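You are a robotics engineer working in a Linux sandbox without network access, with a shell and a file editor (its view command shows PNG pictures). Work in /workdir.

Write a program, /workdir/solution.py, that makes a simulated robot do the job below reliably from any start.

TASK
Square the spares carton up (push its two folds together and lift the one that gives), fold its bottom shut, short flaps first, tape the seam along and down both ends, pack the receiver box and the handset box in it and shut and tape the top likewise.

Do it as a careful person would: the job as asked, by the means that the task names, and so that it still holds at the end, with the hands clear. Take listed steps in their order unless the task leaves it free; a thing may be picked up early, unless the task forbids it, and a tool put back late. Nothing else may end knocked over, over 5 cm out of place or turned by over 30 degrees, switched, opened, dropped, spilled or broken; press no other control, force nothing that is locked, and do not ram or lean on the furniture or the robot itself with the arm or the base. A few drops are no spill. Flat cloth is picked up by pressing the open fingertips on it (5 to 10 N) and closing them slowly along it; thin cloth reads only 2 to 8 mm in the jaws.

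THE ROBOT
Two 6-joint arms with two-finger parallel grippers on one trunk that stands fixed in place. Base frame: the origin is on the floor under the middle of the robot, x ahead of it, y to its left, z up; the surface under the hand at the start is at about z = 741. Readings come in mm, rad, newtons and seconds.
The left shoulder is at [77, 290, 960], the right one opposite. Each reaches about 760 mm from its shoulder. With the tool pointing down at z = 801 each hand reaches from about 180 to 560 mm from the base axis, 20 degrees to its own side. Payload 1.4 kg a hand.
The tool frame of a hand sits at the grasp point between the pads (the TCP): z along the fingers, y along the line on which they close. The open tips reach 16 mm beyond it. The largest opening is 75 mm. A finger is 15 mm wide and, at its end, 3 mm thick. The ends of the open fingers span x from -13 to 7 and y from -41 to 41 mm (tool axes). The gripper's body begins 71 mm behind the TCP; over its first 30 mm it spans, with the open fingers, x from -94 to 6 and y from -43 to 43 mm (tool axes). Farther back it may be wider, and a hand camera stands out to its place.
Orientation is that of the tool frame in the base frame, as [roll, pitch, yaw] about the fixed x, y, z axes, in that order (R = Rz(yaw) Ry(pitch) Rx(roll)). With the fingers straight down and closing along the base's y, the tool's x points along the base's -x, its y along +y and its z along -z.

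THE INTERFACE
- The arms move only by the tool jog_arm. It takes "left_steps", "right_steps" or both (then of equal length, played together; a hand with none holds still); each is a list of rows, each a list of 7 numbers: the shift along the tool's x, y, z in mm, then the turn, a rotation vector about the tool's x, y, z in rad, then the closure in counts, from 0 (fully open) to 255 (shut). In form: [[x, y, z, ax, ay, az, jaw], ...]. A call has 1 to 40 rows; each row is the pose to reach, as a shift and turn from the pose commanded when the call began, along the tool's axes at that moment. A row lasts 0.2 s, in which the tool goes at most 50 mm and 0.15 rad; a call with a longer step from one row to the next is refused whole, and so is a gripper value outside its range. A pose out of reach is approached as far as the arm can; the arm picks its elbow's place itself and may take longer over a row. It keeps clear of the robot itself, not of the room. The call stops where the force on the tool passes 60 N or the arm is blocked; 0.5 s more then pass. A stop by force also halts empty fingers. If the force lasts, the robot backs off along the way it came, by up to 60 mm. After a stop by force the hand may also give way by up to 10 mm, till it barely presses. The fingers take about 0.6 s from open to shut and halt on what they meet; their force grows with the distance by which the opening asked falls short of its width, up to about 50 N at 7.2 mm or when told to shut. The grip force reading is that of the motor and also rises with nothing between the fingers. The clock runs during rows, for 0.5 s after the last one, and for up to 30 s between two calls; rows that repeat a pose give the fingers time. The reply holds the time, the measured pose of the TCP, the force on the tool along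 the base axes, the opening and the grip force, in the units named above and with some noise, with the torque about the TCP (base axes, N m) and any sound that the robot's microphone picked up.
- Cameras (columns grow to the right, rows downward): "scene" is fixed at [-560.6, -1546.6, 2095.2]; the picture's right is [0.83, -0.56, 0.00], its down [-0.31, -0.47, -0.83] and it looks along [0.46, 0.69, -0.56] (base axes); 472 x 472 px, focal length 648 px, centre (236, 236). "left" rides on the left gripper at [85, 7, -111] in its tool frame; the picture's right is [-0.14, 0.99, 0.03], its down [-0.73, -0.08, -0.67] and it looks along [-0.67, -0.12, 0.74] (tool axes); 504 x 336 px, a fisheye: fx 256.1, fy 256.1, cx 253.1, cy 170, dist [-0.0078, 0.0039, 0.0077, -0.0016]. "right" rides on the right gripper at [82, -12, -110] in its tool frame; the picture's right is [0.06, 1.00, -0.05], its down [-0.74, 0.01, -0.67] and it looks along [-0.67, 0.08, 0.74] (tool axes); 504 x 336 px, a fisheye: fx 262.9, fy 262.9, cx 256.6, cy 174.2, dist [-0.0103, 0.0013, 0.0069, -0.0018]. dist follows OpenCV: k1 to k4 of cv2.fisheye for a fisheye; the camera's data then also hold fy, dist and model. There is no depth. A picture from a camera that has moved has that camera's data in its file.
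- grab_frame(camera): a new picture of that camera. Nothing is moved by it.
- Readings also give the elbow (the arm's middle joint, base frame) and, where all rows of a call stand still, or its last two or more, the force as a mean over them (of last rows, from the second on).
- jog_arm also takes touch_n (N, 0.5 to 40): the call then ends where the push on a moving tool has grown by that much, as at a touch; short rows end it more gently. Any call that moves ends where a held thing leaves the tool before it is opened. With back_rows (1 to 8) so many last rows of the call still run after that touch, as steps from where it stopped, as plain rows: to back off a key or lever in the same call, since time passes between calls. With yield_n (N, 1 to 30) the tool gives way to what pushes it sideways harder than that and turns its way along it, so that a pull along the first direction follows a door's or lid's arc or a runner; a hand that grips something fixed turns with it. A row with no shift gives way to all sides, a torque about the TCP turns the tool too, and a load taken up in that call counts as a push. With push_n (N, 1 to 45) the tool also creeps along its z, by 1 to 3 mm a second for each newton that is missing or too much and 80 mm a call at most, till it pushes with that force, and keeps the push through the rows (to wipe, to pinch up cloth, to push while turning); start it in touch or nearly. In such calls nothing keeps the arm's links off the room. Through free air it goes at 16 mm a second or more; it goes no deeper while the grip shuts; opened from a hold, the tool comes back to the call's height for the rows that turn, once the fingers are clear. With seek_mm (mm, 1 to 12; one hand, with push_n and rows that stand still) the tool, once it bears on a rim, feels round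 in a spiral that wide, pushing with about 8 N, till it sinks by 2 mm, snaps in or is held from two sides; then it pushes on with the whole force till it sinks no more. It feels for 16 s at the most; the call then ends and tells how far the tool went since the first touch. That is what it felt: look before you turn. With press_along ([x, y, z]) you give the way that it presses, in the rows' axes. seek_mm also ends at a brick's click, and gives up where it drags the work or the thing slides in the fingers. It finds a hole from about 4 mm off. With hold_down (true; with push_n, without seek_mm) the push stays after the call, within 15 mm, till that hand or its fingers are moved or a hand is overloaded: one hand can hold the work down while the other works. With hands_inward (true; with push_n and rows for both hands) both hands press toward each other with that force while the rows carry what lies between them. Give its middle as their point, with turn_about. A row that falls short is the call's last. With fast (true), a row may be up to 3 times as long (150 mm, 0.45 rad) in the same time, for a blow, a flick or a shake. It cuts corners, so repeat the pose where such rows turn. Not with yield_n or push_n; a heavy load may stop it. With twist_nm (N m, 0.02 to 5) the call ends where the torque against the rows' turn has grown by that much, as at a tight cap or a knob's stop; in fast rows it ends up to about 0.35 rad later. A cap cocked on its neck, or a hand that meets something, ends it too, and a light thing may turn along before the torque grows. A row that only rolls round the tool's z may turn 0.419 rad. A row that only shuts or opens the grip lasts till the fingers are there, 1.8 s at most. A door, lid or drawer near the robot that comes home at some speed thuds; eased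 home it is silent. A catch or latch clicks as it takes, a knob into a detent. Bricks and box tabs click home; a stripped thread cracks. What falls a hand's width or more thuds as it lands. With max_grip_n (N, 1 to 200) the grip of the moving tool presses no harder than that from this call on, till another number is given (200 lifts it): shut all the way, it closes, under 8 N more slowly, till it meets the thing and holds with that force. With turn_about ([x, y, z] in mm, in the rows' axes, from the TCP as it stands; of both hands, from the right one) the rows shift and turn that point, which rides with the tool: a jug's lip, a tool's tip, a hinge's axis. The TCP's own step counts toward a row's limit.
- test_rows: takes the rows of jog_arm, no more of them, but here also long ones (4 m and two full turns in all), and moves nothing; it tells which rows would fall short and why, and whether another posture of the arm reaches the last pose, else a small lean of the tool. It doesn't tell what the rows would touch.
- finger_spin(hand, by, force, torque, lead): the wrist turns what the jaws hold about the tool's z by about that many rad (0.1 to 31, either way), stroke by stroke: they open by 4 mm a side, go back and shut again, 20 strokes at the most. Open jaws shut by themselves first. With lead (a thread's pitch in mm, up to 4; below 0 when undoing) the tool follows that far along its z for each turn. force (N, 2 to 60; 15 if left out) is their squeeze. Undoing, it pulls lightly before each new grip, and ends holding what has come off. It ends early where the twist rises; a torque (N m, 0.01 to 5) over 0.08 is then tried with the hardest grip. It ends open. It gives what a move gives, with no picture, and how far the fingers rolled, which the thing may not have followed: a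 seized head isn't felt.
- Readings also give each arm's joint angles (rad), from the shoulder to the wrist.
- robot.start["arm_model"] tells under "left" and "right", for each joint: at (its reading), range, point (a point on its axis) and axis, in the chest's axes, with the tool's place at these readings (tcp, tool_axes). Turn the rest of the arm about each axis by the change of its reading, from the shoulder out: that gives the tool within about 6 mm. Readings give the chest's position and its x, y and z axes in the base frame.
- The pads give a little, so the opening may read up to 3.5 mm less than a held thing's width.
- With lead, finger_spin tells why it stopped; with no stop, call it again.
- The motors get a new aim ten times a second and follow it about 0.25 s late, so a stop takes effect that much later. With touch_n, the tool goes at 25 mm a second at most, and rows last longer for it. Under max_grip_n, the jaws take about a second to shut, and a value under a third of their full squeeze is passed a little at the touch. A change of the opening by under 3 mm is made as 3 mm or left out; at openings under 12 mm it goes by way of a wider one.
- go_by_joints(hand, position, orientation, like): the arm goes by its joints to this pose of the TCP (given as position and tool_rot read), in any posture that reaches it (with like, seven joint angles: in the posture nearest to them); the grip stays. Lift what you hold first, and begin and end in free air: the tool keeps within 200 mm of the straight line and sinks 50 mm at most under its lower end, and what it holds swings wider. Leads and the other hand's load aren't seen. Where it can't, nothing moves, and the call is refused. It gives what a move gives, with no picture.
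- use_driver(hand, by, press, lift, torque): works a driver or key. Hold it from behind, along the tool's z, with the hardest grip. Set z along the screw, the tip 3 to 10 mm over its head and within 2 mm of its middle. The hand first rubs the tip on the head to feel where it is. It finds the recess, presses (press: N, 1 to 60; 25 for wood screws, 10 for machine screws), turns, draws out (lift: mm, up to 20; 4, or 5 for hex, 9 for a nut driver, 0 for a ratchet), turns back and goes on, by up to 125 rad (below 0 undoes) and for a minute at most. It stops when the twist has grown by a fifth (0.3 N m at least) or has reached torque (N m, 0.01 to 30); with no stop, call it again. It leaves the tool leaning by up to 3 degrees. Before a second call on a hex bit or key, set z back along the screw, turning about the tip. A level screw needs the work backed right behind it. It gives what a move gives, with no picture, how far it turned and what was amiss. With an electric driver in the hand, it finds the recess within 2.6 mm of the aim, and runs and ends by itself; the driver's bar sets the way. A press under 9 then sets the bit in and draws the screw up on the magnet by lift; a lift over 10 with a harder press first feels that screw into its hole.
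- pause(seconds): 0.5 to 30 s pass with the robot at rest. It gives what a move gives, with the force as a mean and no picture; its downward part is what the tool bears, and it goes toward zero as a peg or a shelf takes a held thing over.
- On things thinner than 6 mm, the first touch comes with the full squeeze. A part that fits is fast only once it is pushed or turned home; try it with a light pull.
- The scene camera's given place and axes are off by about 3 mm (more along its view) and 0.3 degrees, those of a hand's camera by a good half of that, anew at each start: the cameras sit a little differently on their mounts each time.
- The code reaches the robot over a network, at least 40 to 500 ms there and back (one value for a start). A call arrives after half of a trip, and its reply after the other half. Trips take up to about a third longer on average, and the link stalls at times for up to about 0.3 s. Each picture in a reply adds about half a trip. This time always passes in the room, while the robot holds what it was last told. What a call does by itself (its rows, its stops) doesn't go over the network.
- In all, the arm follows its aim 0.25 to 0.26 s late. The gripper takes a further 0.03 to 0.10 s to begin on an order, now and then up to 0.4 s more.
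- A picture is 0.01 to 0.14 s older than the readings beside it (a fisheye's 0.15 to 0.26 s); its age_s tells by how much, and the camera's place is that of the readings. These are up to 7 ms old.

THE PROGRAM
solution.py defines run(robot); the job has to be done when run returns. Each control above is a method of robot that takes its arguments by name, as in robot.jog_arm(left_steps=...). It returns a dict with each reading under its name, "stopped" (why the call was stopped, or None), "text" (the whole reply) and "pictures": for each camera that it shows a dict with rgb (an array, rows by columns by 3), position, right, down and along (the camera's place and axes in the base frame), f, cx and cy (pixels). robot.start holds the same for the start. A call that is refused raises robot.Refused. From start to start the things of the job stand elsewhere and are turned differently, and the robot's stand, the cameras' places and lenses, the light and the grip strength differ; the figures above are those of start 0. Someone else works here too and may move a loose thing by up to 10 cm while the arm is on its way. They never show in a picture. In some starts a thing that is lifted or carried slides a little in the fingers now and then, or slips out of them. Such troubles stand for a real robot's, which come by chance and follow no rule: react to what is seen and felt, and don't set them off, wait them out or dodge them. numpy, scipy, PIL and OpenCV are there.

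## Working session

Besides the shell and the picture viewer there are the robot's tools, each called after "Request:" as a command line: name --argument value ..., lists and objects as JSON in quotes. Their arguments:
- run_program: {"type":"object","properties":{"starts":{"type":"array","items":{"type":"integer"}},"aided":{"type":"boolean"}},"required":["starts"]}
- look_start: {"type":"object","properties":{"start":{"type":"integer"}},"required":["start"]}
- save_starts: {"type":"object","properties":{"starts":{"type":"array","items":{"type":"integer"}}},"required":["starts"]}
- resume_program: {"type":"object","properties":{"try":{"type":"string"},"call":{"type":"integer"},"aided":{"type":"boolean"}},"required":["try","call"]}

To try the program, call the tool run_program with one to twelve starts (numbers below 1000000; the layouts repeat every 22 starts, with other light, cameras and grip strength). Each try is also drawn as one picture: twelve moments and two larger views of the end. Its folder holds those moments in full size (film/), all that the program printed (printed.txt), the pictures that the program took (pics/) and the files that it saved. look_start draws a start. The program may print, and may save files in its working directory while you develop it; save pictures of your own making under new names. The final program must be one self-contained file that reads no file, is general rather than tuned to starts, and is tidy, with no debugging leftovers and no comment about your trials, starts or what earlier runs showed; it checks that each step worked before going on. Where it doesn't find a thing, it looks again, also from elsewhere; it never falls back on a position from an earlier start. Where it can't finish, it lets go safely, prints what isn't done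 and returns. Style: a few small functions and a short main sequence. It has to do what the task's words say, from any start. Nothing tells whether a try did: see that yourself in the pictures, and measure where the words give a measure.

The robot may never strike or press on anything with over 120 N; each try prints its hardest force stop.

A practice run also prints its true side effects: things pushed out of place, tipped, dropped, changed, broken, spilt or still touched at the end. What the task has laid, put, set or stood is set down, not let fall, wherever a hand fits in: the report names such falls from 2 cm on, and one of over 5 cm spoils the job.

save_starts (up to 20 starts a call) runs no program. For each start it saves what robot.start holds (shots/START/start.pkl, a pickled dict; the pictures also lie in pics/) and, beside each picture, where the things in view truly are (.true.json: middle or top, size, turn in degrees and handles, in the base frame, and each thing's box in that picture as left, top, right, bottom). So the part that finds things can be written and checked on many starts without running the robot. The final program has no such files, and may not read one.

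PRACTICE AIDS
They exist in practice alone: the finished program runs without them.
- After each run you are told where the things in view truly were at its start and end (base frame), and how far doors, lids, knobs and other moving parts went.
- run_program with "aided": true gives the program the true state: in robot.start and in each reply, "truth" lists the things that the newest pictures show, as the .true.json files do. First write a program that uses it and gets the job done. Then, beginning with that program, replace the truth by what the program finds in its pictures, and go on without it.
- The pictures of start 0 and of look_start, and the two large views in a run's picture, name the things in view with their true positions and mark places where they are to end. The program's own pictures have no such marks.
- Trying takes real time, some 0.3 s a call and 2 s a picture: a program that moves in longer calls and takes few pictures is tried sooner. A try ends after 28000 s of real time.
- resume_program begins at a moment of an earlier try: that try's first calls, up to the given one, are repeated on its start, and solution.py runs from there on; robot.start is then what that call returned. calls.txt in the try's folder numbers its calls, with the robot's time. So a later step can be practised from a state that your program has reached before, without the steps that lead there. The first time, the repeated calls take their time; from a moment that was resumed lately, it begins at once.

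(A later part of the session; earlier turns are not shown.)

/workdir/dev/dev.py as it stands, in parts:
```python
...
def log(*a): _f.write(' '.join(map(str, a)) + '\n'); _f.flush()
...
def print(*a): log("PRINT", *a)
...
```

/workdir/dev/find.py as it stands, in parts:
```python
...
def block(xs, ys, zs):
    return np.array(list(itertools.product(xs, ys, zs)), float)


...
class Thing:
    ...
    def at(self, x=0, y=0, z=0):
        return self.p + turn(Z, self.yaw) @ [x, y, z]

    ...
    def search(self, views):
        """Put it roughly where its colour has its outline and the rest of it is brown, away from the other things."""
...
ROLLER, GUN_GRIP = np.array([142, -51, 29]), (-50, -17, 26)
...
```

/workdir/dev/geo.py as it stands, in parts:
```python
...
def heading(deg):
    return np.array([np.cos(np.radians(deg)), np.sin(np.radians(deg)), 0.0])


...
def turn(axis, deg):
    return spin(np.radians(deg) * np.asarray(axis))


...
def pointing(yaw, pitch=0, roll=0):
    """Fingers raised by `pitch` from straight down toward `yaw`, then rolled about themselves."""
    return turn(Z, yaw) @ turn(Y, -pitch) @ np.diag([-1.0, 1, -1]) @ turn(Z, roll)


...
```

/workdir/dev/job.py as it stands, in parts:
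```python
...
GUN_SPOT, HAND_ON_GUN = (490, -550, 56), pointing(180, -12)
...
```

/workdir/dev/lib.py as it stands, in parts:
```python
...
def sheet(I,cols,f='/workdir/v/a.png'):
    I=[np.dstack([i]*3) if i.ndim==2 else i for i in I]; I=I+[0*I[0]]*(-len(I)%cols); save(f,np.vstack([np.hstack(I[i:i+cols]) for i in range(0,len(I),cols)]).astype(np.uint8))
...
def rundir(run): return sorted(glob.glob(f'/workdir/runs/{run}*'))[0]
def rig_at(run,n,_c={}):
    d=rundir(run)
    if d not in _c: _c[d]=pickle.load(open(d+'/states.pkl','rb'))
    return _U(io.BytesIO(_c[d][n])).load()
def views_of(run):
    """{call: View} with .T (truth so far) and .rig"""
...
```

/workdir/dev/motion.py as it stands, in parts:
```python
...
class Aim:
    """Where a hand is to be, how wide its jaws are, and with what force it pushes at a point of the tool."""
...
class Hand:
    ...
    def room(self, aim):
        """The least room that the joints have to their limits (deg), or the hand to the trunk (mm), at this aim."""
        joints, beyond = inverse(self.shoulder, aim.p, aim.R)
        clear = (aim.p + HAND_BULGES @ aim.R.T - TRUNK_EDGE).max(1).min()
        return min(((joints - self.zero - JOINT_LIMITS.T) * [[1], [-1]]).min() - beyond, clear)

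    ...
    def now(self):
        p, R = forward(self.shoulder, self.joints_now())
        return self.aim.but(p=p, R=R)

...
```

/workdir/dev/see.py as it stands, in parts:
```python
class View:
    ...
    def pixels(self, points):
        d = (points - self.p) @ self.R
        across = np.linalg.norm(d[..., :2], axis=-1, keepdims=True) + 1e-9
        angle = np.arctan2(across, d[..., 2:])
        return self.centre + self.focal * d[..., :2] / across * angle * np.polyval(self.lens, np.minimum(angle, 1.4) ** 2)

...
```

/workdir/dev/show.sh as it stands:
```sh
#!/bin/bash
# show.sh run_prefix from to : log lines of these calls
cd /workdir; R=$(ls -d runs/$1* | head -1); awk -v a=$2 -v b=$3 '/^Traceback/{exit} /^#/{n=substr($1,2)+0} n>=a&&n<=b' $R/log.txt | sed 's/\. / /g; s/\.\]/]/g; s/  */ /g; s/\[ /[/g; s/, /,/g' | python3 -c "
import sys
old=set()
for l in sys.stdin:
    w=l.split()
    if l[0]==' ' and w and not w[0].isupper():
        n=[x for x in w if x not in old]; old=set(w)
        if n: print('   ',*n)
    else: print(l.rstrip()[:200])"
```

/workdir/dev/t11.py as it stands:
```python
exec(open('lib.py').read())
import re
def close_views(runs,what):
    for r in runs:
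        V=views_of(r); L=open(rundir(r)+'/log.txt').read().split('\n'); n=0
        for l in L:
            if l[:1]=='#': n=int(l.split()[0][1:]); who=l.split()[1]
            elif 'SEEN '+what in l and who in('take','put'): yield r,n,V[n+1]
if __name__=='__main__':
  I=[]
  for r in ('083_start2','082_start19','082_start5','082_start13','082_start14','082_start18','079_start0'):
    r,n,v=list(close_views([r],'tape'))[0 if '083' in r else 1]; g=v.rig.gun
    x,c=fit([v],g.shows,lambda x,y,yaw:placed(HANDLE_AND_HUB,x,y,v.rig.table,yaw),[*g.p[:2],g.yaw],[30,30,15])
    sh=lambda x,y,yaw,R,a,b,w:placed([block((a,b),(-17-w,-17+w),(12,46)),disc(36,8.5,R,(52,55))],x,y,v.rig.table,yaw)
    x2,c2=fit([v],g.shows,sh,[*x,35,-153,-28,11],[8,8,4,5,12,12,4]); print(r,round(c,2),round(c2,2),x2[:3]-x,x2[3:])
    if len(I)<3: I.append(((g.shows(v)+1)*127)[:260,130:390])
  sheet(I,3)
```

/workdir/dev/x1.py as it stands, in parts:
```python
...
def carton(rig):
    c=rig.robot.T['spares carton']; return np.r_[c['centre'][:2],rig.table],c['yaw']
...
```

Request:
run_program --starts '[32,34,37,42,43,28]' --aided true

```text
start 32: the program ran to its end; ended at 71 s after 50 calls; force stops 0; side effects: none; picture: runs/085_start32/film.png
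truly, at the start (base frame, mm): spares carton middle [491.0, -192.0, 737.0], turned -87.0 degrees; receiver box middle [450.0, 197.0, 755.0], turned -121.0 degrees; spares carton inside top [446.0, -194.0, 809.0], turned -87.0 degrees; handset box middle [440.0, 0.0, 751.0], turned -95.0 degrees; spares carton front bottom flap middle [404.0, -197.0, 737.0], turned to 0.0 degrees (shut 90.0, open 0.0); spares carton left bottom flap middle [406.0, -167.0, 743.0], turned to 0.0 degrees (shut 90.0, open 0.0); spares carton back bottom flap middle [412.0, -337.0, 746.0], turned to 0.0 degrees (shut 90.0, open 0.0); spares carton right bottom flap middle [418.0, -366.0, 739.0], turned to -0.0 degrees (shut 90.0, open 0.0); spares carton left wall middle [489.0, -162.0, 743.0], turned to 2.0 degrees (shut 90.0, open 0.0); spares carton back wall middle [499.0, -332.0, 746.0], turned to 178.0 degrees (shut 90.0, open 0.0); spares carton right wall middle [500.0, -362.0, 739.0], turned to 2.0 degrees (shut 90.0, open 0.0); spares carton left top flap middle [571.0, -157.0, 743.0], turned to 0.0 degrees (shut 90.0, open 0.0); spares carton front top flap middle [577.0, -187.0, 737.0], turned to 0.0 degrees (shut 90.0, open 0.0); spares carton back top flap middle [585.0, -327.0, 746.0], turned to 0.0 degrees (shut 90.0, open 0.0); spares carton right top flap middle [583.0, -357.0, 739.0], turned to -0.0 degrees (shut 90.0, open 0.0)
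truly, at the end (base frame, mm): receiver box middle [450.0, 197.0, 755.0], turned -121.0 degrees; spares carton inside top [446.0, -194.0, 809.0], turned -87.0 degrees; handset box middle [440.0, 0.0, 751.0], turned -95.0 degrees; spares carton left bottom flap middle [406.0, -167.0, 743.0], turned to 0.0 degrees (shut 90.0, open 0.0); spares carton front bottom flap middle [404.0, -197.0, 737.0], turned to 0.0 degrees (shut 90.0, open 0.0); spares carton left wall middle [489.0, -162.0, 743.0], turned to 2.0 degrees (shut 90.0, open 0.0); spares carton back bottom flap middle [412.0, -337.0, 746.0], turned to 0.0 degrees (shut 90.0, open 0.0); spares carton left top flap middle [571.0, -157.0, 743.0], turned to 0.0 degrees (shut 90.0, open 0.0); spares carton back wall middle [499.0, -332.0, 746.0], turned to 178.0 degrees (shut 90.0, open 0.0); spares carton right bottom flap middle [418.0, -366.0, 739.0], turned to -0.0 degrees (shut 90.0, open 0.0); spares carton front top flap middle [577.0, -187.0, 737.0], turned to 0.0 degrees (shut 90.0, open 0.0); spares carton right wall middle [500.0, -362.0, 739.0], turned to 2.0 degrees (shut 90.0, open 0.0); spares carton back top flap middle [585.0, -327.0, 746.0], turned to 0.0 degrees (shut 90.0, open 0.0); spares carton right top flap middle [583.0, -357.0, 739.0], turned to -0.0 degrees (shut 90.0, open 0.0)
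truly, parts that move: spares carton front bottom flap turns from 90 (shut) to 0 (open) degrees: 0 at the start, 0 to 0 on the way, 0 at the end; spares carton left bottom flap turns from 90 (shut) to 0 (open) degrees: 0 at the start, 0 to 0 on the way, 0 at the end; spares carton back bottom flap turns from 90 (shut) to 0 (open) degrees: 0 at the start, 0 to 0 on the way, 0 at the end; spares carton right bottom flap turns from 90 (shut) to 0 (open) degrees: -0 at the start, -0 to -0 on the way, -0 at the end; spares carton left wall turns from 90 (shut) to 0 (open) degrees: 2 at the start, 2 to 2 on the way, 2 at the end; spares carton back wall turns from 90 (shut) to 0 (open) degrees: 178 at the start, 178 to 178 on the way, 178 at the end; spares carton right wall turns from 90 (shut) to 0 (open) degrees: 2 at the start, 2 to 2 on the way, 2 at the end; spares carton left top flap turns from 90 (shut) to 0 (open) degrees: 0 at the start, 0 to 0 on the way, 0 at the end

start 34: the program ran to its end; ended at 80 s after 50 calls; force stops 0; side effects: none; picture: runs/085_start34/film.png
truly, at the start (base frame, mm): receiver box middle [343.0, 121.0, 747.0], turned 98.0 degrees; spares carton inside top [483.0, -78.0, 804.0], turned -111.0 degrees; handset box middle [472.0, 122.0, 745.0], turned 85.0 degrees; spares carton back bottom flap middle [393.0, -194.0, 741.0], turned to 0.0 degrees (shut 90.0, open 0.0); spares carton back wall middle [474.0, -225.0, 741.0], turned to 178.0 degrees (shut 90.0, open 0.0); spares carton front bottom flap middle [444.0, -63.0, 732.0], turned to 0.0 degrees (shut 90.0, open 0.0); spares carton right wall middle [463.0, -253.0, 735.0], turned to 2.0 degrees (shut 90.0, open 0.0); spares carton left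 bottom flap middle [459.0, -37.0, 738.0], turned to 0.0 degrees (shut 90.0, open 0.0); spares carton left wall middle [535.0, -67.0, 738.0], turned to 2.0 degrees (shut 90.0, open 0.0); spares carton back top flap middle [554.0, -256.0, 741.0], turned to 0.0 degrees (shut 90.0, open 0.0); spares carton front top flap middle [605.0, -126.0, 732.0], turned to 0.0 degrees (shut 90.0, open 0.0); spares carton left top flap middle [612.0, -97.0, 738.0], turned to 0.0 degrees (shut 90.0, open 0.0); blue tape gun middle [518.0, -531.0, 759.0], turned 52.0 degrees
truly, at the end (base frame, mm): receiver box middle [343.0, 121.0, 747.0], turned 98.0 degrees; spares carton inside top [483.0, -78.0, 804.0], turned -111.0 degrees; handset box middle [472.0, 122.0, 745.0], turned 85.0 degrees; spares carton back bottom flap middle [393.0, -194.0, 741.0], turned to 0.0 degrees (shut 90.0, open 0.0); spares carton back wall middle [474.0, -225.0, 741.0], turned to 178.0 degrees (shut 90.0, open 0.0); spares carton front bottom flap middle [444.0, -63.0, 732.0], turned to 0.0 degrees (shut 90.0, open 0.0); spares carton right wall middle [463.0, -253.0, 735.0], turned to 2.0 degrees (shut 90.0, open 0.0); spares carton left bottom flap middle [459.0, -37.0, 738.0], turned to 0.0 degrees (shut 90.0, open 0.0); spares carton left wall middle [535.0, -67.0, 738.0], turned to 2.0 degrees (shut 90.0, open 0.0); spares carton back top flap middle [554.0, -256.0, 741.0], turned to 0.0 degrees (shut 90.0, open 0.0); spares carton front top flap middle [605.0, -126.0, 732.0], turned to 0.0 degrees (shut 90.0, open 0.0); spares carton left top flap middle [612.0, -97.0, 738.0], turned to 0.0 degrees (shut 90.0, open 0.0)
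truly, parts that move: spares carton back bottom flap turns from 90 (shut) to 0 (open) degrees: 0 at the start, 0 to 0 on the way, 0 at the end; spares carton back wall turns from 90 (shut) to 0 (open) degrees: 178 at the start, 178 to 178 on the way, 178 at the end; spares carton front bottom flap turns from 90 (shut) to 0 (open) degrees: 0 at the start, 0 to 0 on the way, 0 at the end; spares carton right wall turns from 90 (shut) to 0 (open) degrees: 2 at the start, 2 to 2 on the way, 2 at the end; spares carton left bottom flap turns from 90 (shut) to 0 (open) degrees: 0 at the start, 0 to 0 on the way, 0 at the end; spares carton left wall turns from 90 (shut) to 0 (open) degrees: 2 at the start, 2 to 2 on the way, 2 at the end; spares carton back top flap turns from 90 (shut) to 0 (open) degrees: 0 at the start, 0 to 0 on the way, 0 at the end; spares carton front top flap turns from 90 (shut) to 0 (open) degrees: 0 at the start, 0 to 0 on the way, 0 at the end

start 37: the program ran to its end; ended at 66 s after 50 calls; force stops 0; side effects: none; picture: runs/085_start37/film.png
truly, at the start (base frame, mm): spares carton middle [449.0, -185.0, 737.0], turned -76.0 degrees; receiver box middle [375.0, 235.0, 754.0], turned 150.0 degrees; spares carton inside top [406.0, -196.0, 809.0], turned -76.0 degrees; handset box middle [457.0, 122.0, 751.0], turned 174.0 degrees; spares carton back bottom flap middle [399.0, -342.0, 746.0], turned to 0.0 degrees (shut 90.0, open 0.0); spares carton front bottom flap middle [365.0, -206.0, 737.0], turned to 0.0 degrees (shut 90.0, open 0.0); spares carton left bottom flap middle [362.0, -176.0, 743.0], turned to 0.0 degrees (shut 90.0, open 0.0); spares carton right bottom flap middle [410.0, -370.0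, 739.0], turned to -0.0 degrees (shut 90.0, open 0.0); spares carton back wall middle [483.0, -321.0, 746.0], turned to 178.0 degrees (shut 90.0, open 0.0); spares carton left wall middle [442.0, -156.0, 743.0], turned to 2.0 degrees (shut 90.0, open 0.0); spares carton right wall middle [490.0, -351.0, 739.0], turned to 2.0 degrees (shut 90.0, open 0.0); spares carton back top flap middle [567.0, -300.0, 746.0], turned to 0.0 degrees (shut 90.0, open 0.0); spares carton front top flap middle [533.0, -164.0, 737.0], turned to 0.0 degrees (shut 90.0, open 0.0); spares carton left top flap middle [522.0, -136.0, 743.0], turned to 0.0 degrees (shut 90.0, open 0.0); spares carton right top flap middle [570.0, -330.0, 739.0], turned to -0.0 degrees (shut 90.0, open 0.0); blue tape gun middle [523.0, -564.0, 764.0], turned 6.0 degrees
truly, at the end (base frame, mm): spares carton middle [449.0, -185.0, 737.0], turned -76.0 degrees; receiver box middle [375.0, 235.0, 754.0], turned 150.0 degrees; spares carton inside top [406.0, -196.0, 809.0], turned -76.0 degrees; handset box middle [457.0, 122.0, 751.0], turned 174.0 degrees; spares carton left bottom flap middle [362.0, -176.0, 743.0], turned to 0.0 degrees (shut 90.0, open 0.0); spares carton front bottom flap middle [365.0, -206.0, 737.0], turned to 0.0 degrees (shut 90.0, open 0.0); spares carton left wall middle [442.0, -156.0, 743.0], turned to 2.0 degrees (shut 90.0, open 0.0); spares carton left top flap middle [522.0, -136.0, 743.0], turned to 0.0 degrees (shut 90.0, open 0.0); spares carton front top flap middle [533.0, -164.0, 737.0], turned to 0.0 degrees (shut 90.0, open 0.0); spares carton back bottom flap middle [399.0, -342.0, 746.0], turned to 0.0 degrees (shut 90.0, open 0.0); spares carton back wall middle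 [483.0, -321.0, 746.0], turned to 178.0 degrees (shut 90.0, open 0.0); spares carton right bottom flap middle [410.0, -370.0, 739.0], turned to -0.0 degrees (shut 90.0, open 0.0); spares carton right wall middle [490.0, -351.0, 739.0], turned to 2.0 degrees (shut 90.0, open 0.0); spares carton back top flap middle [567.0, -300.0, 746.0], turned to 0.0 degrees (shut 90.0, open 0.0); spares carton right top flap middle [570.0, -330.0, 739.0], turned to -0.0 degrees (shut 90.0, open 0.0)
truly, parts that move: spares carton back bottom flap turns from 90 (shut) to 0 (open) degrees: 0 at the start, 0 to 0 on the way, 0 at the end; spares carton front bottom flap turns from 90 (shut) to 0 (open) degrees: 0 at the start, 0 to 0 on the way, 0 at the end; spares carton left bottom flap turns from 90 (shut) to 0 (open) degrees: 0 at the start, 0 to 0 on the way, 0 at the end; spares carton right bottom flap turns from 90 (shut) to 0 (open) degrees: -0 at the start, -0 to -0 on the way, -0 at the end; spares carton back wall turns from 90 (shut) to 0 (open) degrees: 178 at the start, 178 to 178 on the way, 178 at the end; spares carton left wall turns from 90 (shut) to 0 (open) degrees: 2 at the start, 2 to 2 on the way, 2 at the end; spares carton right wall turns from 90 (shut) to 0 (open) degrees: 2 at the start, 2 to 2 on the way, 2 at the end; spares carton back top flap turns from 90 (shut) to 0 (open) degrees: 0 at the start, 0 to 0 on the way, 0 at the end

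start 42: the program ran to its end; ended at 75 s after 50 calls; force stops 0; side effects: none; picture: runs/085_start42/film.png
truly, at the start (base frame, mm): spares carton middle [493.0, -108.0, 747.0], turned -78.0 degrees; receiver box middle [354.0, 100.0, 763.0], turned -170.0 degrees; spares carton inside top [449.0, -117.0, 819.0], turned -78.0 degrees; handset box middle [568.0, 137.0, 760.0], turned -28.0 degrees; spares carton left bottom flap middle [406.0, -95.0, 754.0], turned to 0.0 degrees (shut 90.0, open 0.0); spares carton front bottom flap middle [408.0, -126.0, 747.0], turned to 0.0 degrees (shut 90.0, open 0.0); spares carton back bottom flap middle [437.0, -263.0, 756.0], turned to 0.0 degrees (shut 90.0, open 0.0); spares carton left wall middle [486.0, -79.0, 754.0], turned to 2.0 degrees (shut 90.0, open 0.0); spares carton back wall middle [521.0, -245.0, 756.0], turned to 178.0 degrees (shut 90.0, open 0.0); spares carton right wall middle [527.0, -275.0, 750.0], turned to 2.0 degrees (shut 90.0, open 0.0); spares carton left top flap middle [567.0, -62.0, 754.0], turned to 0.0 degrees (shut 90.0, open 0.0); spares carton front top flap middle [577.0, -90.0, 747.0], turned to 0.0 degrees (shut 90.0, open 0.0); spares carton back top flap middle [606.0, -227.0, 756.0], turned to 0.0 degrees (shut 90.0, open 0.0)
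truly, at the end (base frame, mm): spares carton middle [493.0, -108.0, 747.0], turned -78.0 degrees; receiver box middle [354.0, 100.0, 763.0], turned -170.0 degrees; spares carton inside top [449.0, -117.0, 819.0], turned -78.0 degrees; handset box middle [568.0, 137.0, 760.0], turned -28.0 degrees; spares carton left bottom flap middle [406.0, -95.0, 754.0], turned to 0.0 degrees (shut 90.0, open 0.0); spares carton front bottom flap middle [408.0, -126.0, 747.0], turned to 0.0 degrees (shut 90.0, open 0.0); spares carton back bottom flap middle [437.0, -263.0, 756.0], turned to 0.0 degrees (shut 90.0, open 0.0); spares carton left wall middle [486.0, -79.0, 754.0], turned to 2.0 degrees (shut 90.0, open 0.0); spares carton back wall middle [521.0, -245.0, 756.0], turned to 178.0 degrees (shut 90.0, open 0.0); spares carton right wall middle [527.0, -275.0, 750.0], turned to 2.0 degrees (shut 90.0, open 0.0); spares carton left top flap middle [567.0, -62.0, 754.0], turned to 0.0 degrees (shut 90.0, open 0.0); spares carton front top flap middle [577.0, -90.0, 747.0], turned to 0.0 degrees (shut 90.0, open 0.0); spares carton back top flap middle [606.0, -227.0, 756.0], turned to 0.0 degrees (shut 90.0, open 0.0); blue tape gun middle [646.0, -397.0, 775.0], turned 20.0 degrees
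truly, parts that move: spares carton left bottom flap turns from 90 (shut) to 0 (open) degrees: 0 at the start, 0 to 0 on the way, 0 at the end; spares carton front bottom flap turns from 90 (shut) to 0 (open) degrees: 0 at the start, 0 to 0 on the way, 0 at the end; spares carton back bottom flap turns from 90 (shut) to 0 (open) degrees: 0 at the start, 0 to 0 on the way, 0 at the end; spares carton left wall turns from 90 (shut) to 0 (open) degrees: 2 at the start, 2 to 2 on the way, 2 at the end; spares carton back wall turns from 90 (shut) to 0 (open) degrees: 178 at the start, 178 to 178 on the way, 178 at the end; spares carton right wall turns from 90 (shut) to 0 (open) degrees: 2 at the start, 2 to 2 on the way, 2 at the end; spares carton left top flap turns from 90 (shut) to 0 (open) degrees: 0 at the start, 0 to 0 on the way, 0 at the end; spares carton front top flap turns from 90 (shut) to 0 (open) degrees: 0 at the start, 0 to 0 on the way, 0 at the end

start 43: the program ran to its end; ended at 67 s after 50 calls; force stops 0; side effects: none; picture: runs/085_start43/film.png
truly, at the start (base frame, mm): spares carton middle [469.0, -154.0, 746.0], turned -85.0 degrees; receiver box middle [401.0, 78.0, 762.0], turned -115.0 degrees; spares carton inside top [424.0, -158.0, 817.0], turned -85.0 degrees; handset box middle [555.0, 38.0, 759.0], turned 174.0 degrees; spares carton back bottom flap middle [395.0, -301.0, 754.0], turned to 0.0 degrees (shut 90.0, open 0.0); spares carton right bottom flap middle [402.0, -331.0, 748.0], turned to -0.0 degrees (shut 90.0, open 0.0); spares carton back wall middle [481.0, -294.0, 754.0], turned to 178.0 degrees (shut 90.0, open 0.0); spares carton front bottom flap middle [383.0, -162.0, 746.0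], turned to 0.0 degrees (shut 90.0, open 0.0); spares carton right wall middle [484.0, -324.0, 748.0], turned to 2.0 degrees (shut 90.0, open 0.0); spares carton left bottom flap middle [384.0, -132.0, 752.0], turned to 0.0 degrees (shut 90.0, open 0.0); spares carton left wall middle [466.0, -124.0, 752.0], turned to 2.0 degrees (shut 90.0, open 0.0); spares carton back top flap middle [567.0, -286.0, 754.0], turned to 0.0 degrees (shut 90.0, open 0.0); spares carton right top flap middle [566.0, -316.0, 748.0], turned to -0.0 degrees (shut 90.0, open 0.0); spares carton front top flap middle [555.0, -147.0, 746.0], turned to 0.0 degrees (shut 90.0, open 0.0); spares carton left top flap middle [548.0, -117.0, 752.0], turned to 0.0 degrees (shut 90.0, open 0.0); blue tape gun middle [459.0, -598.0, 773.0], turned 51.0 degrees
truly, at the end (base frame, mm): spares carton middle [469.0, -154.0, 746.0], turned -85.0 degrees; receiver box middle [401.0, 78.0, 762.0], turned -115.0 degrees; spares carton inside top [424.0, -158.0, 817.0], turned -85.0 degrees; handset box middle [555.0, 38.0, 759.0], turned 174.0 degrees; spares carton left bottom flap middle [384.0, -132.0, 752.0], turned to 0.0 degrees (shut 90.0, open 0.0); spares carton front bottom flap middle [383.0, -162.0, 746.0], turned to 0.0 degrees (shut 90.0, open 0.0); spares carton left wall middle [466.0, -124.0, 752.0], turned to 2.0 degrees (shut 90.0, open 0.0); spares carton back bottom flap middle [395.0, -301.0, 754.0], turned to 0.0 degrees (shut 90.0, open 0.0); spares carton back wall middle [481.0, -294.0, 754.0], turned to 178.0 degrees (shut 90.0, open 0.0); spares carton right bottom flap middle [402.0, -331.0, 748.0], turned to -0.0 degrees (shut 90.0, open 0.0); spares carton left top flap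 middle [548.0, -117.0, 752.0], turned to 0.0 degrees (shut 90.0, open 0.0); spares carton front top flap middle [555.0, -147.0, 746.0], turned to 0.0 degrees (shut 90.0, open 0.0); spares carton right wall middle [484.0, -324.0, 748.0], turned to 2.0 degrees (shut 90.0, open 0.0); spares carton back top flap middle [567.0, -286.0, 754.0], turned to 0.0 degrees (shut 90.0, open 0.0); spares carton right top flap middle [566.0, -316.0, 748.0], turned to -0.0 degrees (shut 90.0, open 0.0)
truly, parts that move: spares carton back bottom flap turns from 90 (shut) to 0 (open) degrees: 0 at the start, 0 to 0 on the way, 0 at the end; spares carton right bottom flap turns from 90 (shut) to 0 (open) degrees: -0 at the start, -0 to -0 on the way, -0 at the end; spares carton back wall turns from 90 (shut) to 0 (open) degrees: 178 at the start, 178 to 178 on the way, 178 at the end; spares carton front bottom flap turns from 90 (shut) to 0 (open) degrees: 0 at the start, 0 to 0 on the way, 0 at the end; spares carton right wall turns from 90 (shut) to 0 (open) degrees: 2 at the start, 2 to 2 on the way, 2 at the end; spares carton left bottom flap turns from 90 (shut) to 0 (open) degrees: 0 at the start, 0 to 0 on the way, 0 at the end; spares carton left wall turns from 90 (shut) to 0 (open) degrees: 2 at the start, 2 to 2 on the way, 2 at the end; spares carton back top flap turns from 90 (shut) to 0 (open) degrees: 0 at the start, 0 to 0 on the way, 0 at the end

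start 28: the program ran to its end; ended at 73 s after 50 calls; force stops 0; side effects: none; picture: runs/085_start28/film.png
truly, at the start (base frame, mm): spares carton middle [492.0, -257.0, 735.0], turned -92.0 degrees; receiver box middle [612.0, -33.0, 752.0], turned 74.0 degrees; spares carton inside top [448.0, -255.0, 807.0], turned -92.0 degrees; handset box middle [620.0, 138.0, 749.0], turned 0.0 degrees; spares carton front bottom flap middle [406.0, -253.0, 735.0], turned to 0.0 degrees (shut 90.0, open 0.0); spares carton left bottom flap middle [411.0, -223.0, 741.0], turned to 0.0 degrees (shut 90.0, open 0.0); spares carton back bottom flap middle [400.0, -393.0, 744.0], turned to 0.0 degrees (shut 90.0, open 0.0); spares carton left wall middle [493.0, -226.0, 741.0], turned to 2.0 degrees (shut 90.0, open 0.0); spares carton back wall middle [486.0, -396.0, 744.0], turned to 178.0 degrees (shut 90.0, open 0.0); spares carton left top flap middle [576.0, -230.0, 741.0], turned to 0.0 degrees (shut 90.0, open 0.0); spares carton front top flap middle [578.0, -260.0, 735.0], turned to 0.0 degrees (shut 90.0, open 0.0); spares carton back top flap middle [573.0, -400.0, 744.0], turned to 0.0 degrees (shut 90.0, open 0.0)
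truly, at the end (base frame, mm): spares carton middle [492.0, -257.0, 735.0], turned -92.0 degrees; receiver box middle [612.0, -33.0, 752.0], turned 74.0 degrees; spares carton inside top [448.0, -255.0, 807.0], turned -92.0 degrees; handset box middle [620.0, 138.0, 749.0], turned 0.0 degrees; spares carton left bottom flap middle [411.0, -223.0, 741.0], turned to 0.0 degrees (shut 90.0, open 0.0); spares carton front bottom flap middle [406.0, -253.0, 735.0], turned to 0.0 degrees (shut 90.0, open 0.0); spares carton left wall middle [493.0, -226.0, 741.0], turned to 2.0 degrees (shut 90.0, open 0.0); spares carton left top flap middle [576.0, -230.0, 741.0], turned to 0.0 degrees (shut 90.0, open 0.0); spares carton back bottom flap middle [400.0, -393.0, 744.0], turned to 0.0 degrees (shut 90.0, open 0.0); spares carton front top flap middle [578.0, -260.0, 735.0], turned to 0.0 degrees (shut 90.0, open 0.0); spares carton back wall middle [486.0, -396.0, 744.0], turned to 178.0 degrees (shut 90.0, open 0.0); spares carton back top flap middle [573.0, -400.0, 744.0], turned to 0.0 degrees (shut 90.0, open 0.0)
truly, parts that move: spares carton front bottom flap turns from 90 (shut) to 0 (open) degrees: 0 at the start, 0 to 0 on the way, 0 at the end; spares carton left bottom flap turns from 90 (shut) to 0 (open) degrees: 0 at the start, 0 to 0 on the way, 0 at the end; spares carton back bottom flap turns from 90 (shut) to 0 (open) degrees: 0 at the start, 0 to 0 on the way, 0 at the end; spares carton left wall turns from 90 (shut) to 0 (open) degrees: 2 at the start, 2 to 2 on the way, 2 at the end; spares carton back wall turns from 90 (shut) to 0 (open) degrees: 178 at the start, 178 to 178 on the way, 178 at the end; spares carton left top flap turns from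 90 (shut) to 0 (open) degrees: 0 at the start, 0 to 0 on the way, 0 at the end; spares carton front top flap turns from 90 (shut) to 0 (open) degrees: 0 at the start, 0 to 0 on the way, 0 at the end; spares carton back top flap turns from 90 (shut) to 0 (open) degrees: 0 at the start, 0 to 0 on the way, 0 at the end
```

```bash
cd /workdir && for s in 32 34 37 42 43 28; do echo == $s; grep "SEEN\|DONE\|Trouble" runs/085_start$s/log.txt | cut -c1-100 | sed -n '1,2p;5,9p'; grep -o "blu\[[^ ]* [^ ]* [^ ]*" runs/085_start$s/log.txt | head -1; done; cd dev; cat > t12.py <<'E'
exec(open('t11.py').read().split("if __name__")[0])
I=[]
for r in ('084_start3','084_start9'):
    vs=list(close_views([r],'tape'))
    I+=[cv2.resize(v.rgb[:240,130:390],None,fx=2,fy=2,interpolation=cv2.INTER_CUBIC) for _,_,v in vs[:1]]
sheet(I,2)
E
python3 t12.py
```

```text
== 32
   SEEN carton [ 481.8 -258.2] 90.9 err [-12.7   3.8] -2.3 clarity 0.95
   SEEN tape gun [ 529.6 -629.8] 46.7 err [-30.4   1.2] -2.3 clarity 0.95
   SEEN box [459.9 206.6] 56.8 clarity 0.97
   SEEN box [440.3   7.5] 82.6 clarity 0.94
DONE
blu[560, -631, 764]y49t0
== 34
   SEEN carton [ 502.2 -162.7] 70.2 err [ 3.2 -2.7] 1.4 clarity 0.96
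   SEEN tape gun [ 529.5 -533.3] 54.9 err [11.5 -2.3] 2.9 clarity 0.98
   SEEN box [469.9 119.7] 86.1 clarity 0.98
   SEEN box [341.1 116.5] 99.6 clarity 0.99
DONE
blu[518, -531, 759]y52t0
== 37
   SEEN carton [ 467.8 -253.8] 104.9 err [ 1.8 -0.3] 1.1 clarity 0.98
   SEEN tape gun [ 528.4 -564.6] 6.4 err [ 5.4 -0.6] 0.4 clarity 0.97
   SEEN box [458.1 122.1] -5.5 clarity 0.95
   SEEN box [374.3 234.5] 149.8 clarity 0.98
DONE
blu[523, -564, 764]y6t0
== 42
   SEEN carton [ 512.2 -178.4] 103.8 err [ 5.7 -1.4] 2.0 clarity 0.97
   SEEN tape gun [ 658.7 -393.6] 21.8 err [12.7  3.4] 1.8 clarity 0.94
   SEEN box [565.2 138.7] 153.5 clarity 0.93
   SEEN box [352.   95.5] 12.3 clarity 0.93
DONE
blu[646, -397, 775]y20t0
== 43
   SEEN carton [ 468.2 -221.8] 93.5 err [-6.8  2.2] -1.6 clarity 0.92
   SEEN tape gun [ 441.6 -600.7] 49.7 err [-17.4  -2.7] -1.3 clarity 0.92
   SEEN box [554.9  38. ] 171.8 clarity 0.96
   SEEN box [403.   82.9] 62.7 clarity 0.97
DONE
blu[459, -598, 773]y51t0
== 28
   SEEN carton [ 476.3 -323.6] 85.8 err [-12.7   2.9] -2.0 clarity 0.97
   SEEN tape gun [ 611.6 -672.6] 75.3 err [-27.4  -6.6] -1.7 clarity 0.87
   SEEN box [612.5 -34.9] 71.7 clarity 0.84
   SEEN box [628.8 136.2] -2.4 clarity 0.96
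DONE
blu[639, -666, 762]y77t0
```

View /workdir/v/a.png

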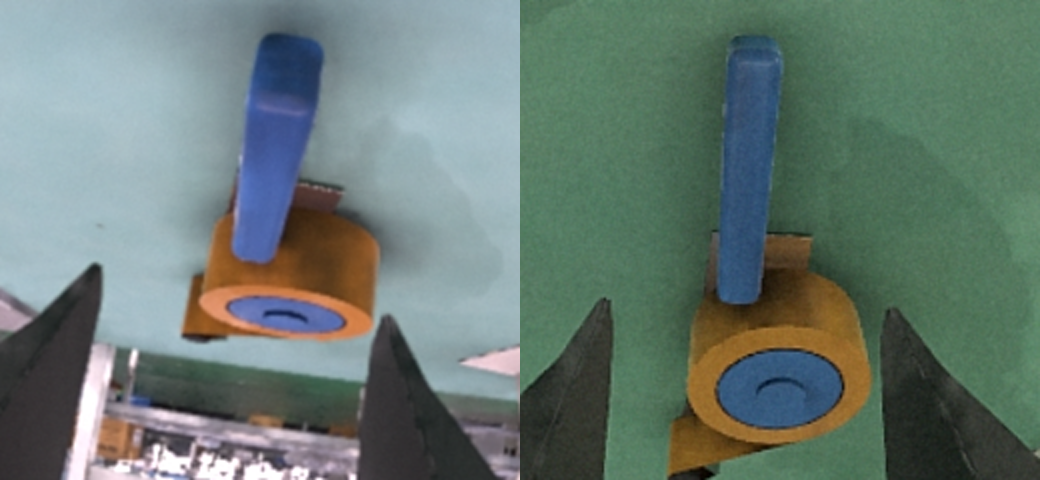

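```bash
cd /workdir/dev
cat > t12.py <<'E'
exec(open('lib.py').read())
rig=rig_at('085_start28',50); h=rig.right; g=rig.gun; print(h.zero,h.shoulder[0],g.p,g.yaw, np.linalg.norm((g.at(*GUN_GRIP)-h.shoulder[0])[:2]))
for z in (26,58):
 for roll in (0,90,180):
  o=[]
  for lean in (0,20,30,40,50,60,70,80):
    rs=[r for r in range(400,800,4) if h.room(Aim(h.shoulder[0]*(X+Y)+r*heading(-35)+(rig.table+z)*Z,pointing(-35,lean,roll),0))>3]
    o.append(rs and rs[-1])
  print(z,roll,o)
for run in ('085_start28','085_start32'):
  rig=rig_at(run,50); h=rig.right; g=rig.gun
  for slew in (-50,-40,-30,-15,0,15,30,45):
    o=[]
    for lean in range(-60,61,20):
        t=[t for t in sorted(range(-72,73,4),key=abs) for half in (0,180) if h.room(Aim(g.at(*GUN_GRIP)+10*Z,turn(heading(g.yaw+slew),t)@pointing(g.yaw+slew,lean,half),0))>4]
        o.append('%4d'%t[0] if t else '   -')
    print('%4d'%slew,*o)
E
python3 t12.py
```

```text
[-1.3  0.3  0.4  3.4 -3.6 -0. ] [  63.9 -276.7  966.2] [ 611.6 -672.6  733.5] 75.34547690340544 710.9151361021403
26 0 [488, 572, 612, 652, 688, 716, 736, 748]
26 90 [528, 612, 652, 684, 712, 732, 740, 740]
26 180 [[], [], [], [], [], [], [], []]
58 0 [484, 568, 612, 652, 688, 720, 740, 752]
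58 90 [528, 612, 648, 684, 716, 736, 748, 748]
58 180 [[], [], [], [], [], [], [], []]
 -50    -    -  -64  -48  -44  -40  -44
 -40    -    -  -56  -48  -48  -44  -56
 -30    -  -64  -52  -48  -48  -52    -
 -15  -72  -48  -48  -48  -52  -72    -
   0  -44  -44  -44  -48  -64    -    -
  15  -28  -40  -52  -64    -    -    -
  30  -16  -44  -68    -    -    -    -
  45   -4  -72    -    -    -    -    -
 -50    -    -    -  -56  -16    0    0
 -40    -    -    -  -40  -16    0    0
 -30    -    -  -60  -32   -8    0    0
 -15    -  -72  -24  -16  -16  -12  -12
   0  -64  -24  -20  -20  -20  -24  -36
  15  -16  -16  -16  -16  -24  -64    -
  30    0   -4   -8  -28  -56    -    -
  45    0    0  -16  -40    -    -    -
```

```bash
cd /workdir && dev/show.sh 084_start11 49 67 | cut -c1-170; echo; dev/show.sh 084_start16 196 208 | cut -c1-170; echo;  dev/show.sh 084_start16 455 478 | cut -c1-190
```

```text
#51 carry 95 R [308 -352 1050] e [-1 1 1] w0
#52 take 97 L [426 200 914] e [2 1 0] w75
 SEEN receiver box [464.9 188.6] 164.9 err [5.9 3.6] -2.1 clarity 0.87
#54 take 99 L [465 189 884] e [0 2 2] w75
#55 take 101 L [465 189 769] e [1 2 0] w75
#56 take 104 L [465 189 769] e [-1 2 -3] w56
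    rec[459,187,758]y-13t0 han[582,79,755]y7t0
#57 carry 105 L [465 189 839] e [0 2 3] w56
    rec[459,187,835]y-13t0
#58 put 108 L [420 350 839] e [-1 2 2] w56
    rec[408,346,833]y2t0
#59 put 109 L [420 350 767] e [0 2 3] w56
    rec[410,347,762]y2t1
#60 put 110 L [420 350 769] e [-1 2 1] w74
    rec[410,347,758]y2t0
#61 put 113 L [380 350 914] e [0 2 1] w74
    spa[513,-141,742]y-122t0
 SEEN receiver box [419.5 352.3] 0.5 err [9.5 5.3] -1.5 clarity 0.87
#63 carry 115 R [308 -352 1050] e [-1 1 1] w0
#64 take 118 L [491 71 878] e [0 -2 1] w74
 SEEN handset box [581.9 79.3] 5.7 err [-0.1 0.3] -1.3 clarity 0.84
#66 take 120 L [537 75 872] e [-1 1 1] w74
#67 take 122 L [582 79 769] e [6 -2 16] w74 f [2 -1 -4]
    han[577,138,755]y6t0
PRINT Trying again: the fingers do not get round the handset box.
WHERE park:carry(rig,rig.left,box,free_spot(rig,box,PARKING)) carry:take(rig,hand,thing,lambda: grips(hand,thing,spot)[0]) take:check(hand.off() < 12,f"the fingers do not
    han[574,150,755]y6t0

#196 take 466 R [467 -624 885] e [0 1 2] w75
#197 take 468 R [477 -608 772] e [4 -2 4] w75
#198 take 470 R [477 -608 772] e [2 -1 4] w22
    bB=45 lB=88 spa[420,-154,867]y-36t90 rec[420,429,764]y-179t0 han[417,350,761]y1t0 blu[495,-559,775]y58t0
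#200 tape 473 R [417 -548 962] e [-1 2 -4] w22
    fB=44 rB=94 blu[430,-496,955]y58t1
#201 see_carton 475 L [451 195 1275] e [2 0 -2] w0
 SEEN carton [467.4 -98.3] -37.7 err [-1.1 -3.8] -4.1 clarity 0.80
#204 lay_tape 483 L [420 -62 1004] e [3 -2 5] w72 R [586 -190 959] e [-2 1 -6] w22
    lW=88 blu[646,-224,1089]y111t95
#205 lay_tape 489 L [420 -62 919] e [-1 -2 4] w35 f [0 0 -19]
    spa[421,-153,867]y-36t90 blu[645,-224,1089]y111t95
#206 lay_tape 491 R [558 -169 881] e [-2 -1 -4] w22
    blu[619,-205,1013]y109t95
#207 lay_tape 494 L [420 -62 919] e [0 -3 6] w35 f [4 -3 -19] R [558 -169 881] e [-4 2 -5] w22 f [-5 2 1]
    lB=91 blu[616,-203,1011]y111t95
#208 lay_tape 496 R [558 -169 913] e [-4 1 -7] w22 f [-4 2 1]
    blu[616,-204,1041]y114t94
 ROLLER in carton [117 16] z -12 in gun [-3 -1 -19]
PRINT Trying again: the tape does not run as it should.
WHERE tape:lay_tape(rig,top) lay_tape:stroke("rip",roller(115,-6,8,-5 * u)) stroke:check(sound in rig.heard and right.off() < 22,"the tape doe

#457 lay_tape 1143 L [418 -57 935] e [0 1 1] w72 R [585 -185 890] e [-1 0 -5] w22
    bT=45 fT=46 lT=91 lW=89 rT=87 rW=89 spa[506,-35,798]y-36t90 rec[458,-130,772]y144t0 han[501,-70,768]y-35t0 blu[645,-222,1019]y128t92
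#458 lay_tape 1149 L [418 -57 850] e [-1 -1 4] w36 f [1 -1 -20]
    bT=90 fT=90 rT=90 blu[644,-221,1019]y127t92
#459 lay_tape 1152 R [558 -164 812] e [-2 2 -7] w22
    rT=91 blu[617,-200,938]y127t92
#460 lay_tape 1154 L [418 -57 850] e [1 -1 5] w36 f [4 -3 -20] R [558 -164 812] e [-2 1 -6] w22 f [-5 2 2] TEXT heard: rip
    blu[616,-200,938]y129t92
#461 lay_tape 1156 R [558 -164 844] e [-2 1 -6] w22 f [-4 2 1] TEXT heard: rip
    rec[458,-130,771]y144t0 blu[616,-200,970]y130t92
 ROLLER in carton [117 6] z -15 in gun [2 2 -11]
#462 lay_tape 1159 L [418 -57 850] e [-2 -1 4] w36 f [1 -1 -20] R [562 -167 844] e [-3 0 -3] w22
    rec[458,-130,772]y144t0 blu[620,-203,975]y129t92
#463 lay_tape 1163 R [536 -147 862] e [5 1 1] w22 f [-1 -1 -6] TEXT heard: rip
    rec[458,-130,771]y144t0 blu[598,-184,997]y119t93
 ROLLER in carton [96 11] z 10 in gun [1 3 -11]
#464 lay_tape 1165 R [482 -106 862] e [15 -7 3] w22 f [-1 1 -6] TEXT heard: rip
    rT=92 blu[549,-151,1000]y105t93
 ROLLER in carton [42 11] z 11 in gun [2 4 -10]
#465 lay_tape 1174 L [491 -48 850] e [1 -3 4] w0 f [0 1 -17]
    rec[458,-130,772]y144t0 blu[549,-150,1000]y106t93
#466 lay_tape 1175 L [491 -48 850] e [-1 -3 3] w0 f [0 1 -21]
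#467 lay_tape 1183 R [393 -38 862] e [3 -6 1] w22 f [-2 0 -5] TEXT heard: rip,rip,rip,rip
    blu[330,13,981]y-35t91
 ROLLER in carton [-80 7] z 10 in gun [4 1 -9]
#468 lay_tape 1187 R [375 -24 840] e [-2 4 -4] w22
    rT=91 blu[307,35,956]y-33t92
#469 lay_tape 1189 L [491 -48 850] e [-1 -3 2] w0 f [-3 4 -21] R [375 -24 840] e [-3 4 -3] w22 f [4 -4 0]
    blu[307,34,958]y-33t92
#470 lay_tape 1190 R [375 -24 808] e [-2 5 -3] w22 f [4 -4 0]
    blu[307,35,926]y-33t92
 ROLLER in carton [-115 16] z -48 in gun [3 1 -12]
PRINT Trying again: the tape does not run as it should.
WHERE tape:lay_tape(rig,top) lay_tape:stroke("rip",roller(-115,-42,-55,5 * u)) stroke:check(sound in rig.heard and right.off() < 22,"the tape doe
#472 let_go 1193 L [490 -51 852] e [1 -5 8] w20
    spa[525,-48,798]y-35t90 rec[480,-145,772]y146t0 blu[317,20,927]y-37t91
#473 let_go 1196 L [489 -29 1016] e [-1 -2 3] w20
    spa[528,-50,798]y-35t90 rec[482,-146,772]y146t0 blu[318,18,927]y-37t91
#474 let_go 1197 R [384 -46 813] e [0 -4 -2] w22
    rec[483,-147,772]y146t0 blu[318,15,925]y-37t91
#475 let_go 1200 R [384 -46 1016] e [2 0 -2] w22 f [-2 0 1] TEXT heard: snap
    blu[318,16,1129]y-37t91
#476 put 1208 R [505 -614 1046] e [-2 -2 -2] w22
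    blu[531,-571,1032]y42t25
#477 put 1209 R [505 -614 770] e [10 3 225] w0 f [14 12 -47] TEXT heard: thud | stopped in row 4 (right hand): the held thing left the tool; the commanded pose is now the measured one
    blu[560,-654,775]y-61t0
#478 anchor 1210
```

```bash
cd /workdir && for d in runs/079* runs/08[0-4]*; do [ -f $d/log.txt ] && grep -q ROLLER $d/log.txt && python3 - $d <<'E'
import sys,re
L=open(sys.argv[1]+'/log.txt').read().split('\n'); o=[]; last=''; fy=[]
for l in L:
    if 'SEEN carton' in l:
        m=re.search(r'err \[(.*?)\] (\S+)',l)
        if m: last='(%s)'%m[2]; fy.append(float(m[2]))
    if 'ROLLER' in l:
        n=re.findall(r'-?\d+',l); o+=[last]*bool(last)+[n[1]]; last=''
print(sys.argv[1][5:],'frame',fy[:2],*o)
E
done
```

```text
079_start0 frame [1.2, 1.0] (-1.2) -4 1 1 -2 7 5 (-1.8) 0 3 2 -6 3 0
079_start13 frame [-0.8, 53.4] (-4.5) 68 (-17.6) 1 5 6 -1 11 12 (-1.6) -1 -3 -4 -13 -5 -8
079_start14 frame [4.0, 3.5] (2.4) 4 9 12 9
079_start18 frame [0.0, -0.7] (-1.6) -3 1 0 -5 4 0
081_start14 frame [] -240 -244
082_start13 frame [-0.4, 11.3] (-3.3) 3 4 3 2 11 8 (-2.6) -4 -8 -8 -11 -1 -3
082_start14 frame [4.2, 3.4] (2.7) -3 5 5 -3 12 7 (2.8) -6 -6 -5 -12 2 -1
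082_start18 frame [0.1, -0.6] (-3.9) 0 5 4 -2 6 6 (-2.1) -1 -2 -1 -9 2 -0
082_start5 frame [0.0, -0.2] (-3.6) -7 -5 -3 -9 -2 -6 (-3.5) -3 -4 -4 -8 -4 -7
083_start2 frame [1.2, 0.7] (-1.2) -6 -7 -2 -8 -1 -1 (1.0) -6 -4 -3 -8 1 -1
084_start11 frame [-0.9, -1.3] (-4.4) 3 4 5 1 9 9 (-6.1) 2 1 5 -2 5 4
084_start16 frame [-0.5, -0.1] (-4.1) 16 (-1.0) -1 3 4 -0 8 7 (-3.0) 6 11 11 7 16
084_start17 frame [-0.8, -1.5] (-1.5) 2 5 6 -3 5 6 (-1.3) -5 -6 -5 -12 -7 -8
084_start3 frame [-1.2, -2.1] (-4.7) -1 1 1 -6 3 4 (-3.6) -1 -2 1 -7 -0 1
084_start7 frame [0.6, 0.7] (-2.0) 3 4 4 -4 6 6 (-1.4) 1 -1 -1 -6 -2 -0
084_start9 frame [0.6, 0.3] (-0.5) 1 1 1 0 8 6 (0.3) 4 8 10 0 5 3
```

```bash
cd /workdir/dev && cat > t14.py <<'E'
"""lateral error of the roller"""
exec(open('lib.py').read())
import re
RUNS='082_start13 082_start14 082_start18 082_start5 083_start2 084_start11 084_start16 084_start17 084_start3 084_start7 084_start9'.split()
def tapings(r):
    out=[]; 
    for l in open(rundir(r)+'/log.txt'):
        if l[0]=='#':
            n=int(l.split()[0][1:]); who=l.split()[1]
            if who=='take': took=n
            if who=='tape': out.append(dict(took=took,hover=None,R=[]))
            if who=='lay_tape' and not out[-1]['hover']: out[-1]['hover']=n
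        if 'ROLLER' in l: out[-1]['R'].append((n,int(re.findall(r'-?\d+',l)[1])))
    return [t for t in out if t['R']]
if __name__=='__main__':
  A=[]
  for r in RUNS:
    for t in tapings(r):
        rig=rig_at(r,t['took']); a=rig.right.now(); seat=(rig.gun.at(*ROLLER)-a.p)@a.R; nom=(ROLLER-GUN_GRIP)@HAND_ON_GUN; o=[]
        for n,y in t['R']:
            rig=rig_at(r,n); a=rig.right.now(); v=heading(rig.carton.yaw+90)
            o.append((y,(a.p+a.R@nom-rig.carton.p)@v,(a.p+a.R@seat-rig.carton.p)@v))
        o=np.array(o); print(r[9:],(HAND_ON_GUN@(seat-nom)).round(),o[:,0],'read',o[:,1].round(),'rest',(o[:,0]-o[:,2]).round())
        if len(o)==6: A.append(o)
  A=np.array(A); print(A[...,0].mean(0),A[...,0].std(0)); e=A[...,0]-A[...,1]; print(A[...,1].mean(0),A[...,1].std(0),e.mean(0),e.std(0)); e=A[...,0]-A[...,2]; print(e.mean(0),e.std(0))
E
python3 t14.py | sed 's/\. / /g; s/  */ /g'
```

```text
13 [-2 -0 -0.] [ 3 4 3 2 11 8.] read [ 3 2 2 -1 7 5.] rest [-0 2 1 3 4 3.]
13 [-2 0 6.] [ -4 -8 -8 -11 -1 -3.] read [ 4 1 2 -2 4 4.] rest [-1 -3 -4 -2 1 -1.]
14 [1 1 2.] [-3 5 5 -3 12 7.] read [-1 5 7 -2 9 8.] rest [0 2 0 1 5 1.]
14 [ 0 -1 1.] [ -6 -6 -5 -12 2 -1.] read [ 0 1 1 -7 5 3.] rest [-5 -5 -4 -4 -1 -2.]
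18 [ 1 1 -1.] [ 0 5 4 -2 6 6.] read [-1 3 2 -3 3 1.] rest [-0 1 1 -0 2 3.]
18 [-0 1 -2.] [-1 -2 -1 -9 2 0.] read [ 0 1 1 -3 2 1.] rest [-3 -5 -4 -7 -2 -2.]
5 [ 1 -1 6.] [-7 -5 -3 -9 -2 -6.] read [-1 1 2 -2 0 -1.] rest [-0 0 1 -1 4 1.]
5 [0 3 1.] [-3 -4 -4 -8 -4 -7.] read [-1 -1 0 -3 -2 -3.] rest [-0 -1 -3 -3 -1 -3.]
2 [-1 -0 3.] [-6 -7 -2 -8 -1 -1.] read [-1 -2 3 -3 3 2.] rest [-3 -2 -2 -2 -1 -0.]
2 [-2 -0 1.] [-6 -4 -3 -8 1 -1.] read [-1 -0 1 -6 3 2.] rest [-4 -3 -3 -2 -1 -2.]
11 [-0 4 -4.] [3 4 5 1 9 9.] read [ 0 1 2 -4 3 2.] rest [-1 -1 -0 1 2 4.]
11 [ 1 4 -4.] [ 2 1 5 -2 5 4.] read [-0 0 2 -3 1 -1.] rest [-2 -3 -1 -3 0 1.]
16 [-0 2 -3.] [16.] read [-1.] rest [14.]
16 [ 1 11 -5.] [-1 3 4 0 8 7.] read [-2 2 1 -3 3 1.] rest [-3 -4 -2 -2 1 1.]
16 [ 1 12 -7.] [ 6 11 11 7 16.] read [-0 4 4 -3 3.] rest [-0 0 1 3 6.]
17 [ 1 1 -2.] [ 2 5 6 -3 5 6.] read [-1 2 2 -2 2 1.] rest [ 1 1 2 -4 1 3.]
17 [ 1 -0 5.] [ -5 -6 -5 -12 -7 -8.] read [-0 -0 2 -2 0 -2.] rest [-0 -1 -2 -5 -3 -1.]
3 [2 9 0.] [-1 1 1 -6 3 4.] read [-0 2 2 -4 4 2.] rest [-0 -1 -1 -2 -1 2.]
3 [ 1 9 -3.] [-1 -2 1 -7 0 1.] read [-0 1 3 -4 2 1.] rest [-4 -6 -5 -6 -5 -3.]
7 [-0 0 2.] [ 3 4 4 -4 6 6.] read [-1 0 1 -4 2 3.] rest [5 5 4 2 5 5.]
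7 [0 3 1.] [ 1 -1 -1 -6 -2 0.] read [-0 -1 -0 -5 -0 -0.] rest [ 2 0 -0 -1 -1 1.]
9 [-1 -2 3.] [1 1 1 0 8 6.] read [-0 0 0 -3 2 -0.] rest [ 4 4 4 6 10 9.]
9 [-0 1 1.] [ 4 8 10 0 5 3.] read [ 1 3 7 -2 3 1.] rest [4 5 4 2 3 2.]
[-1.2 -0.2 0.8 -5.1 3.1 1.9] [3.4 4.6 4.4 4.3 4.9 4.9]
[-0.2 1 2 -3.2 2.7 1.4] [1.3 1.6 1.7 1.3 2.3 2.4] [-1 -1.2 -1.2 -1.9 0.5 0.5] [3.4 3.8 3.9 3.9 3.8 4.2]
[-0.4 -0.7 -0.7 -1.4 1 1 ] [2.7 3.2 2.7 3.1 3.2 2.9]
```

```bash
cd /workdir/dev && cat > t12.py <<'E'
exec(open('lib.py').read())
V=views_of('084_start16'); print([(n,v.side) for n,v in V.items() if 195<n<210])
I=[]
for n in (199,203):
    v=V[n]; aim=v.rig.right.now(); im=v.rgb.copy()
    grid = (block((-10,15), range(-15, 32,4), [55]) - GUN_GRIP) @ HAND_ON_GUN
    for p in v.pixels(aim.p+grid@aim.R.T): cv2.circle(im,np.int32(p).tolist(),1,(255,0,0),-1)
    I.append(im)
sheet(I,2)
E
python3 t12.py
```

```text
[(199, 'right'), (202, 'left'), (203, 'right')]
```

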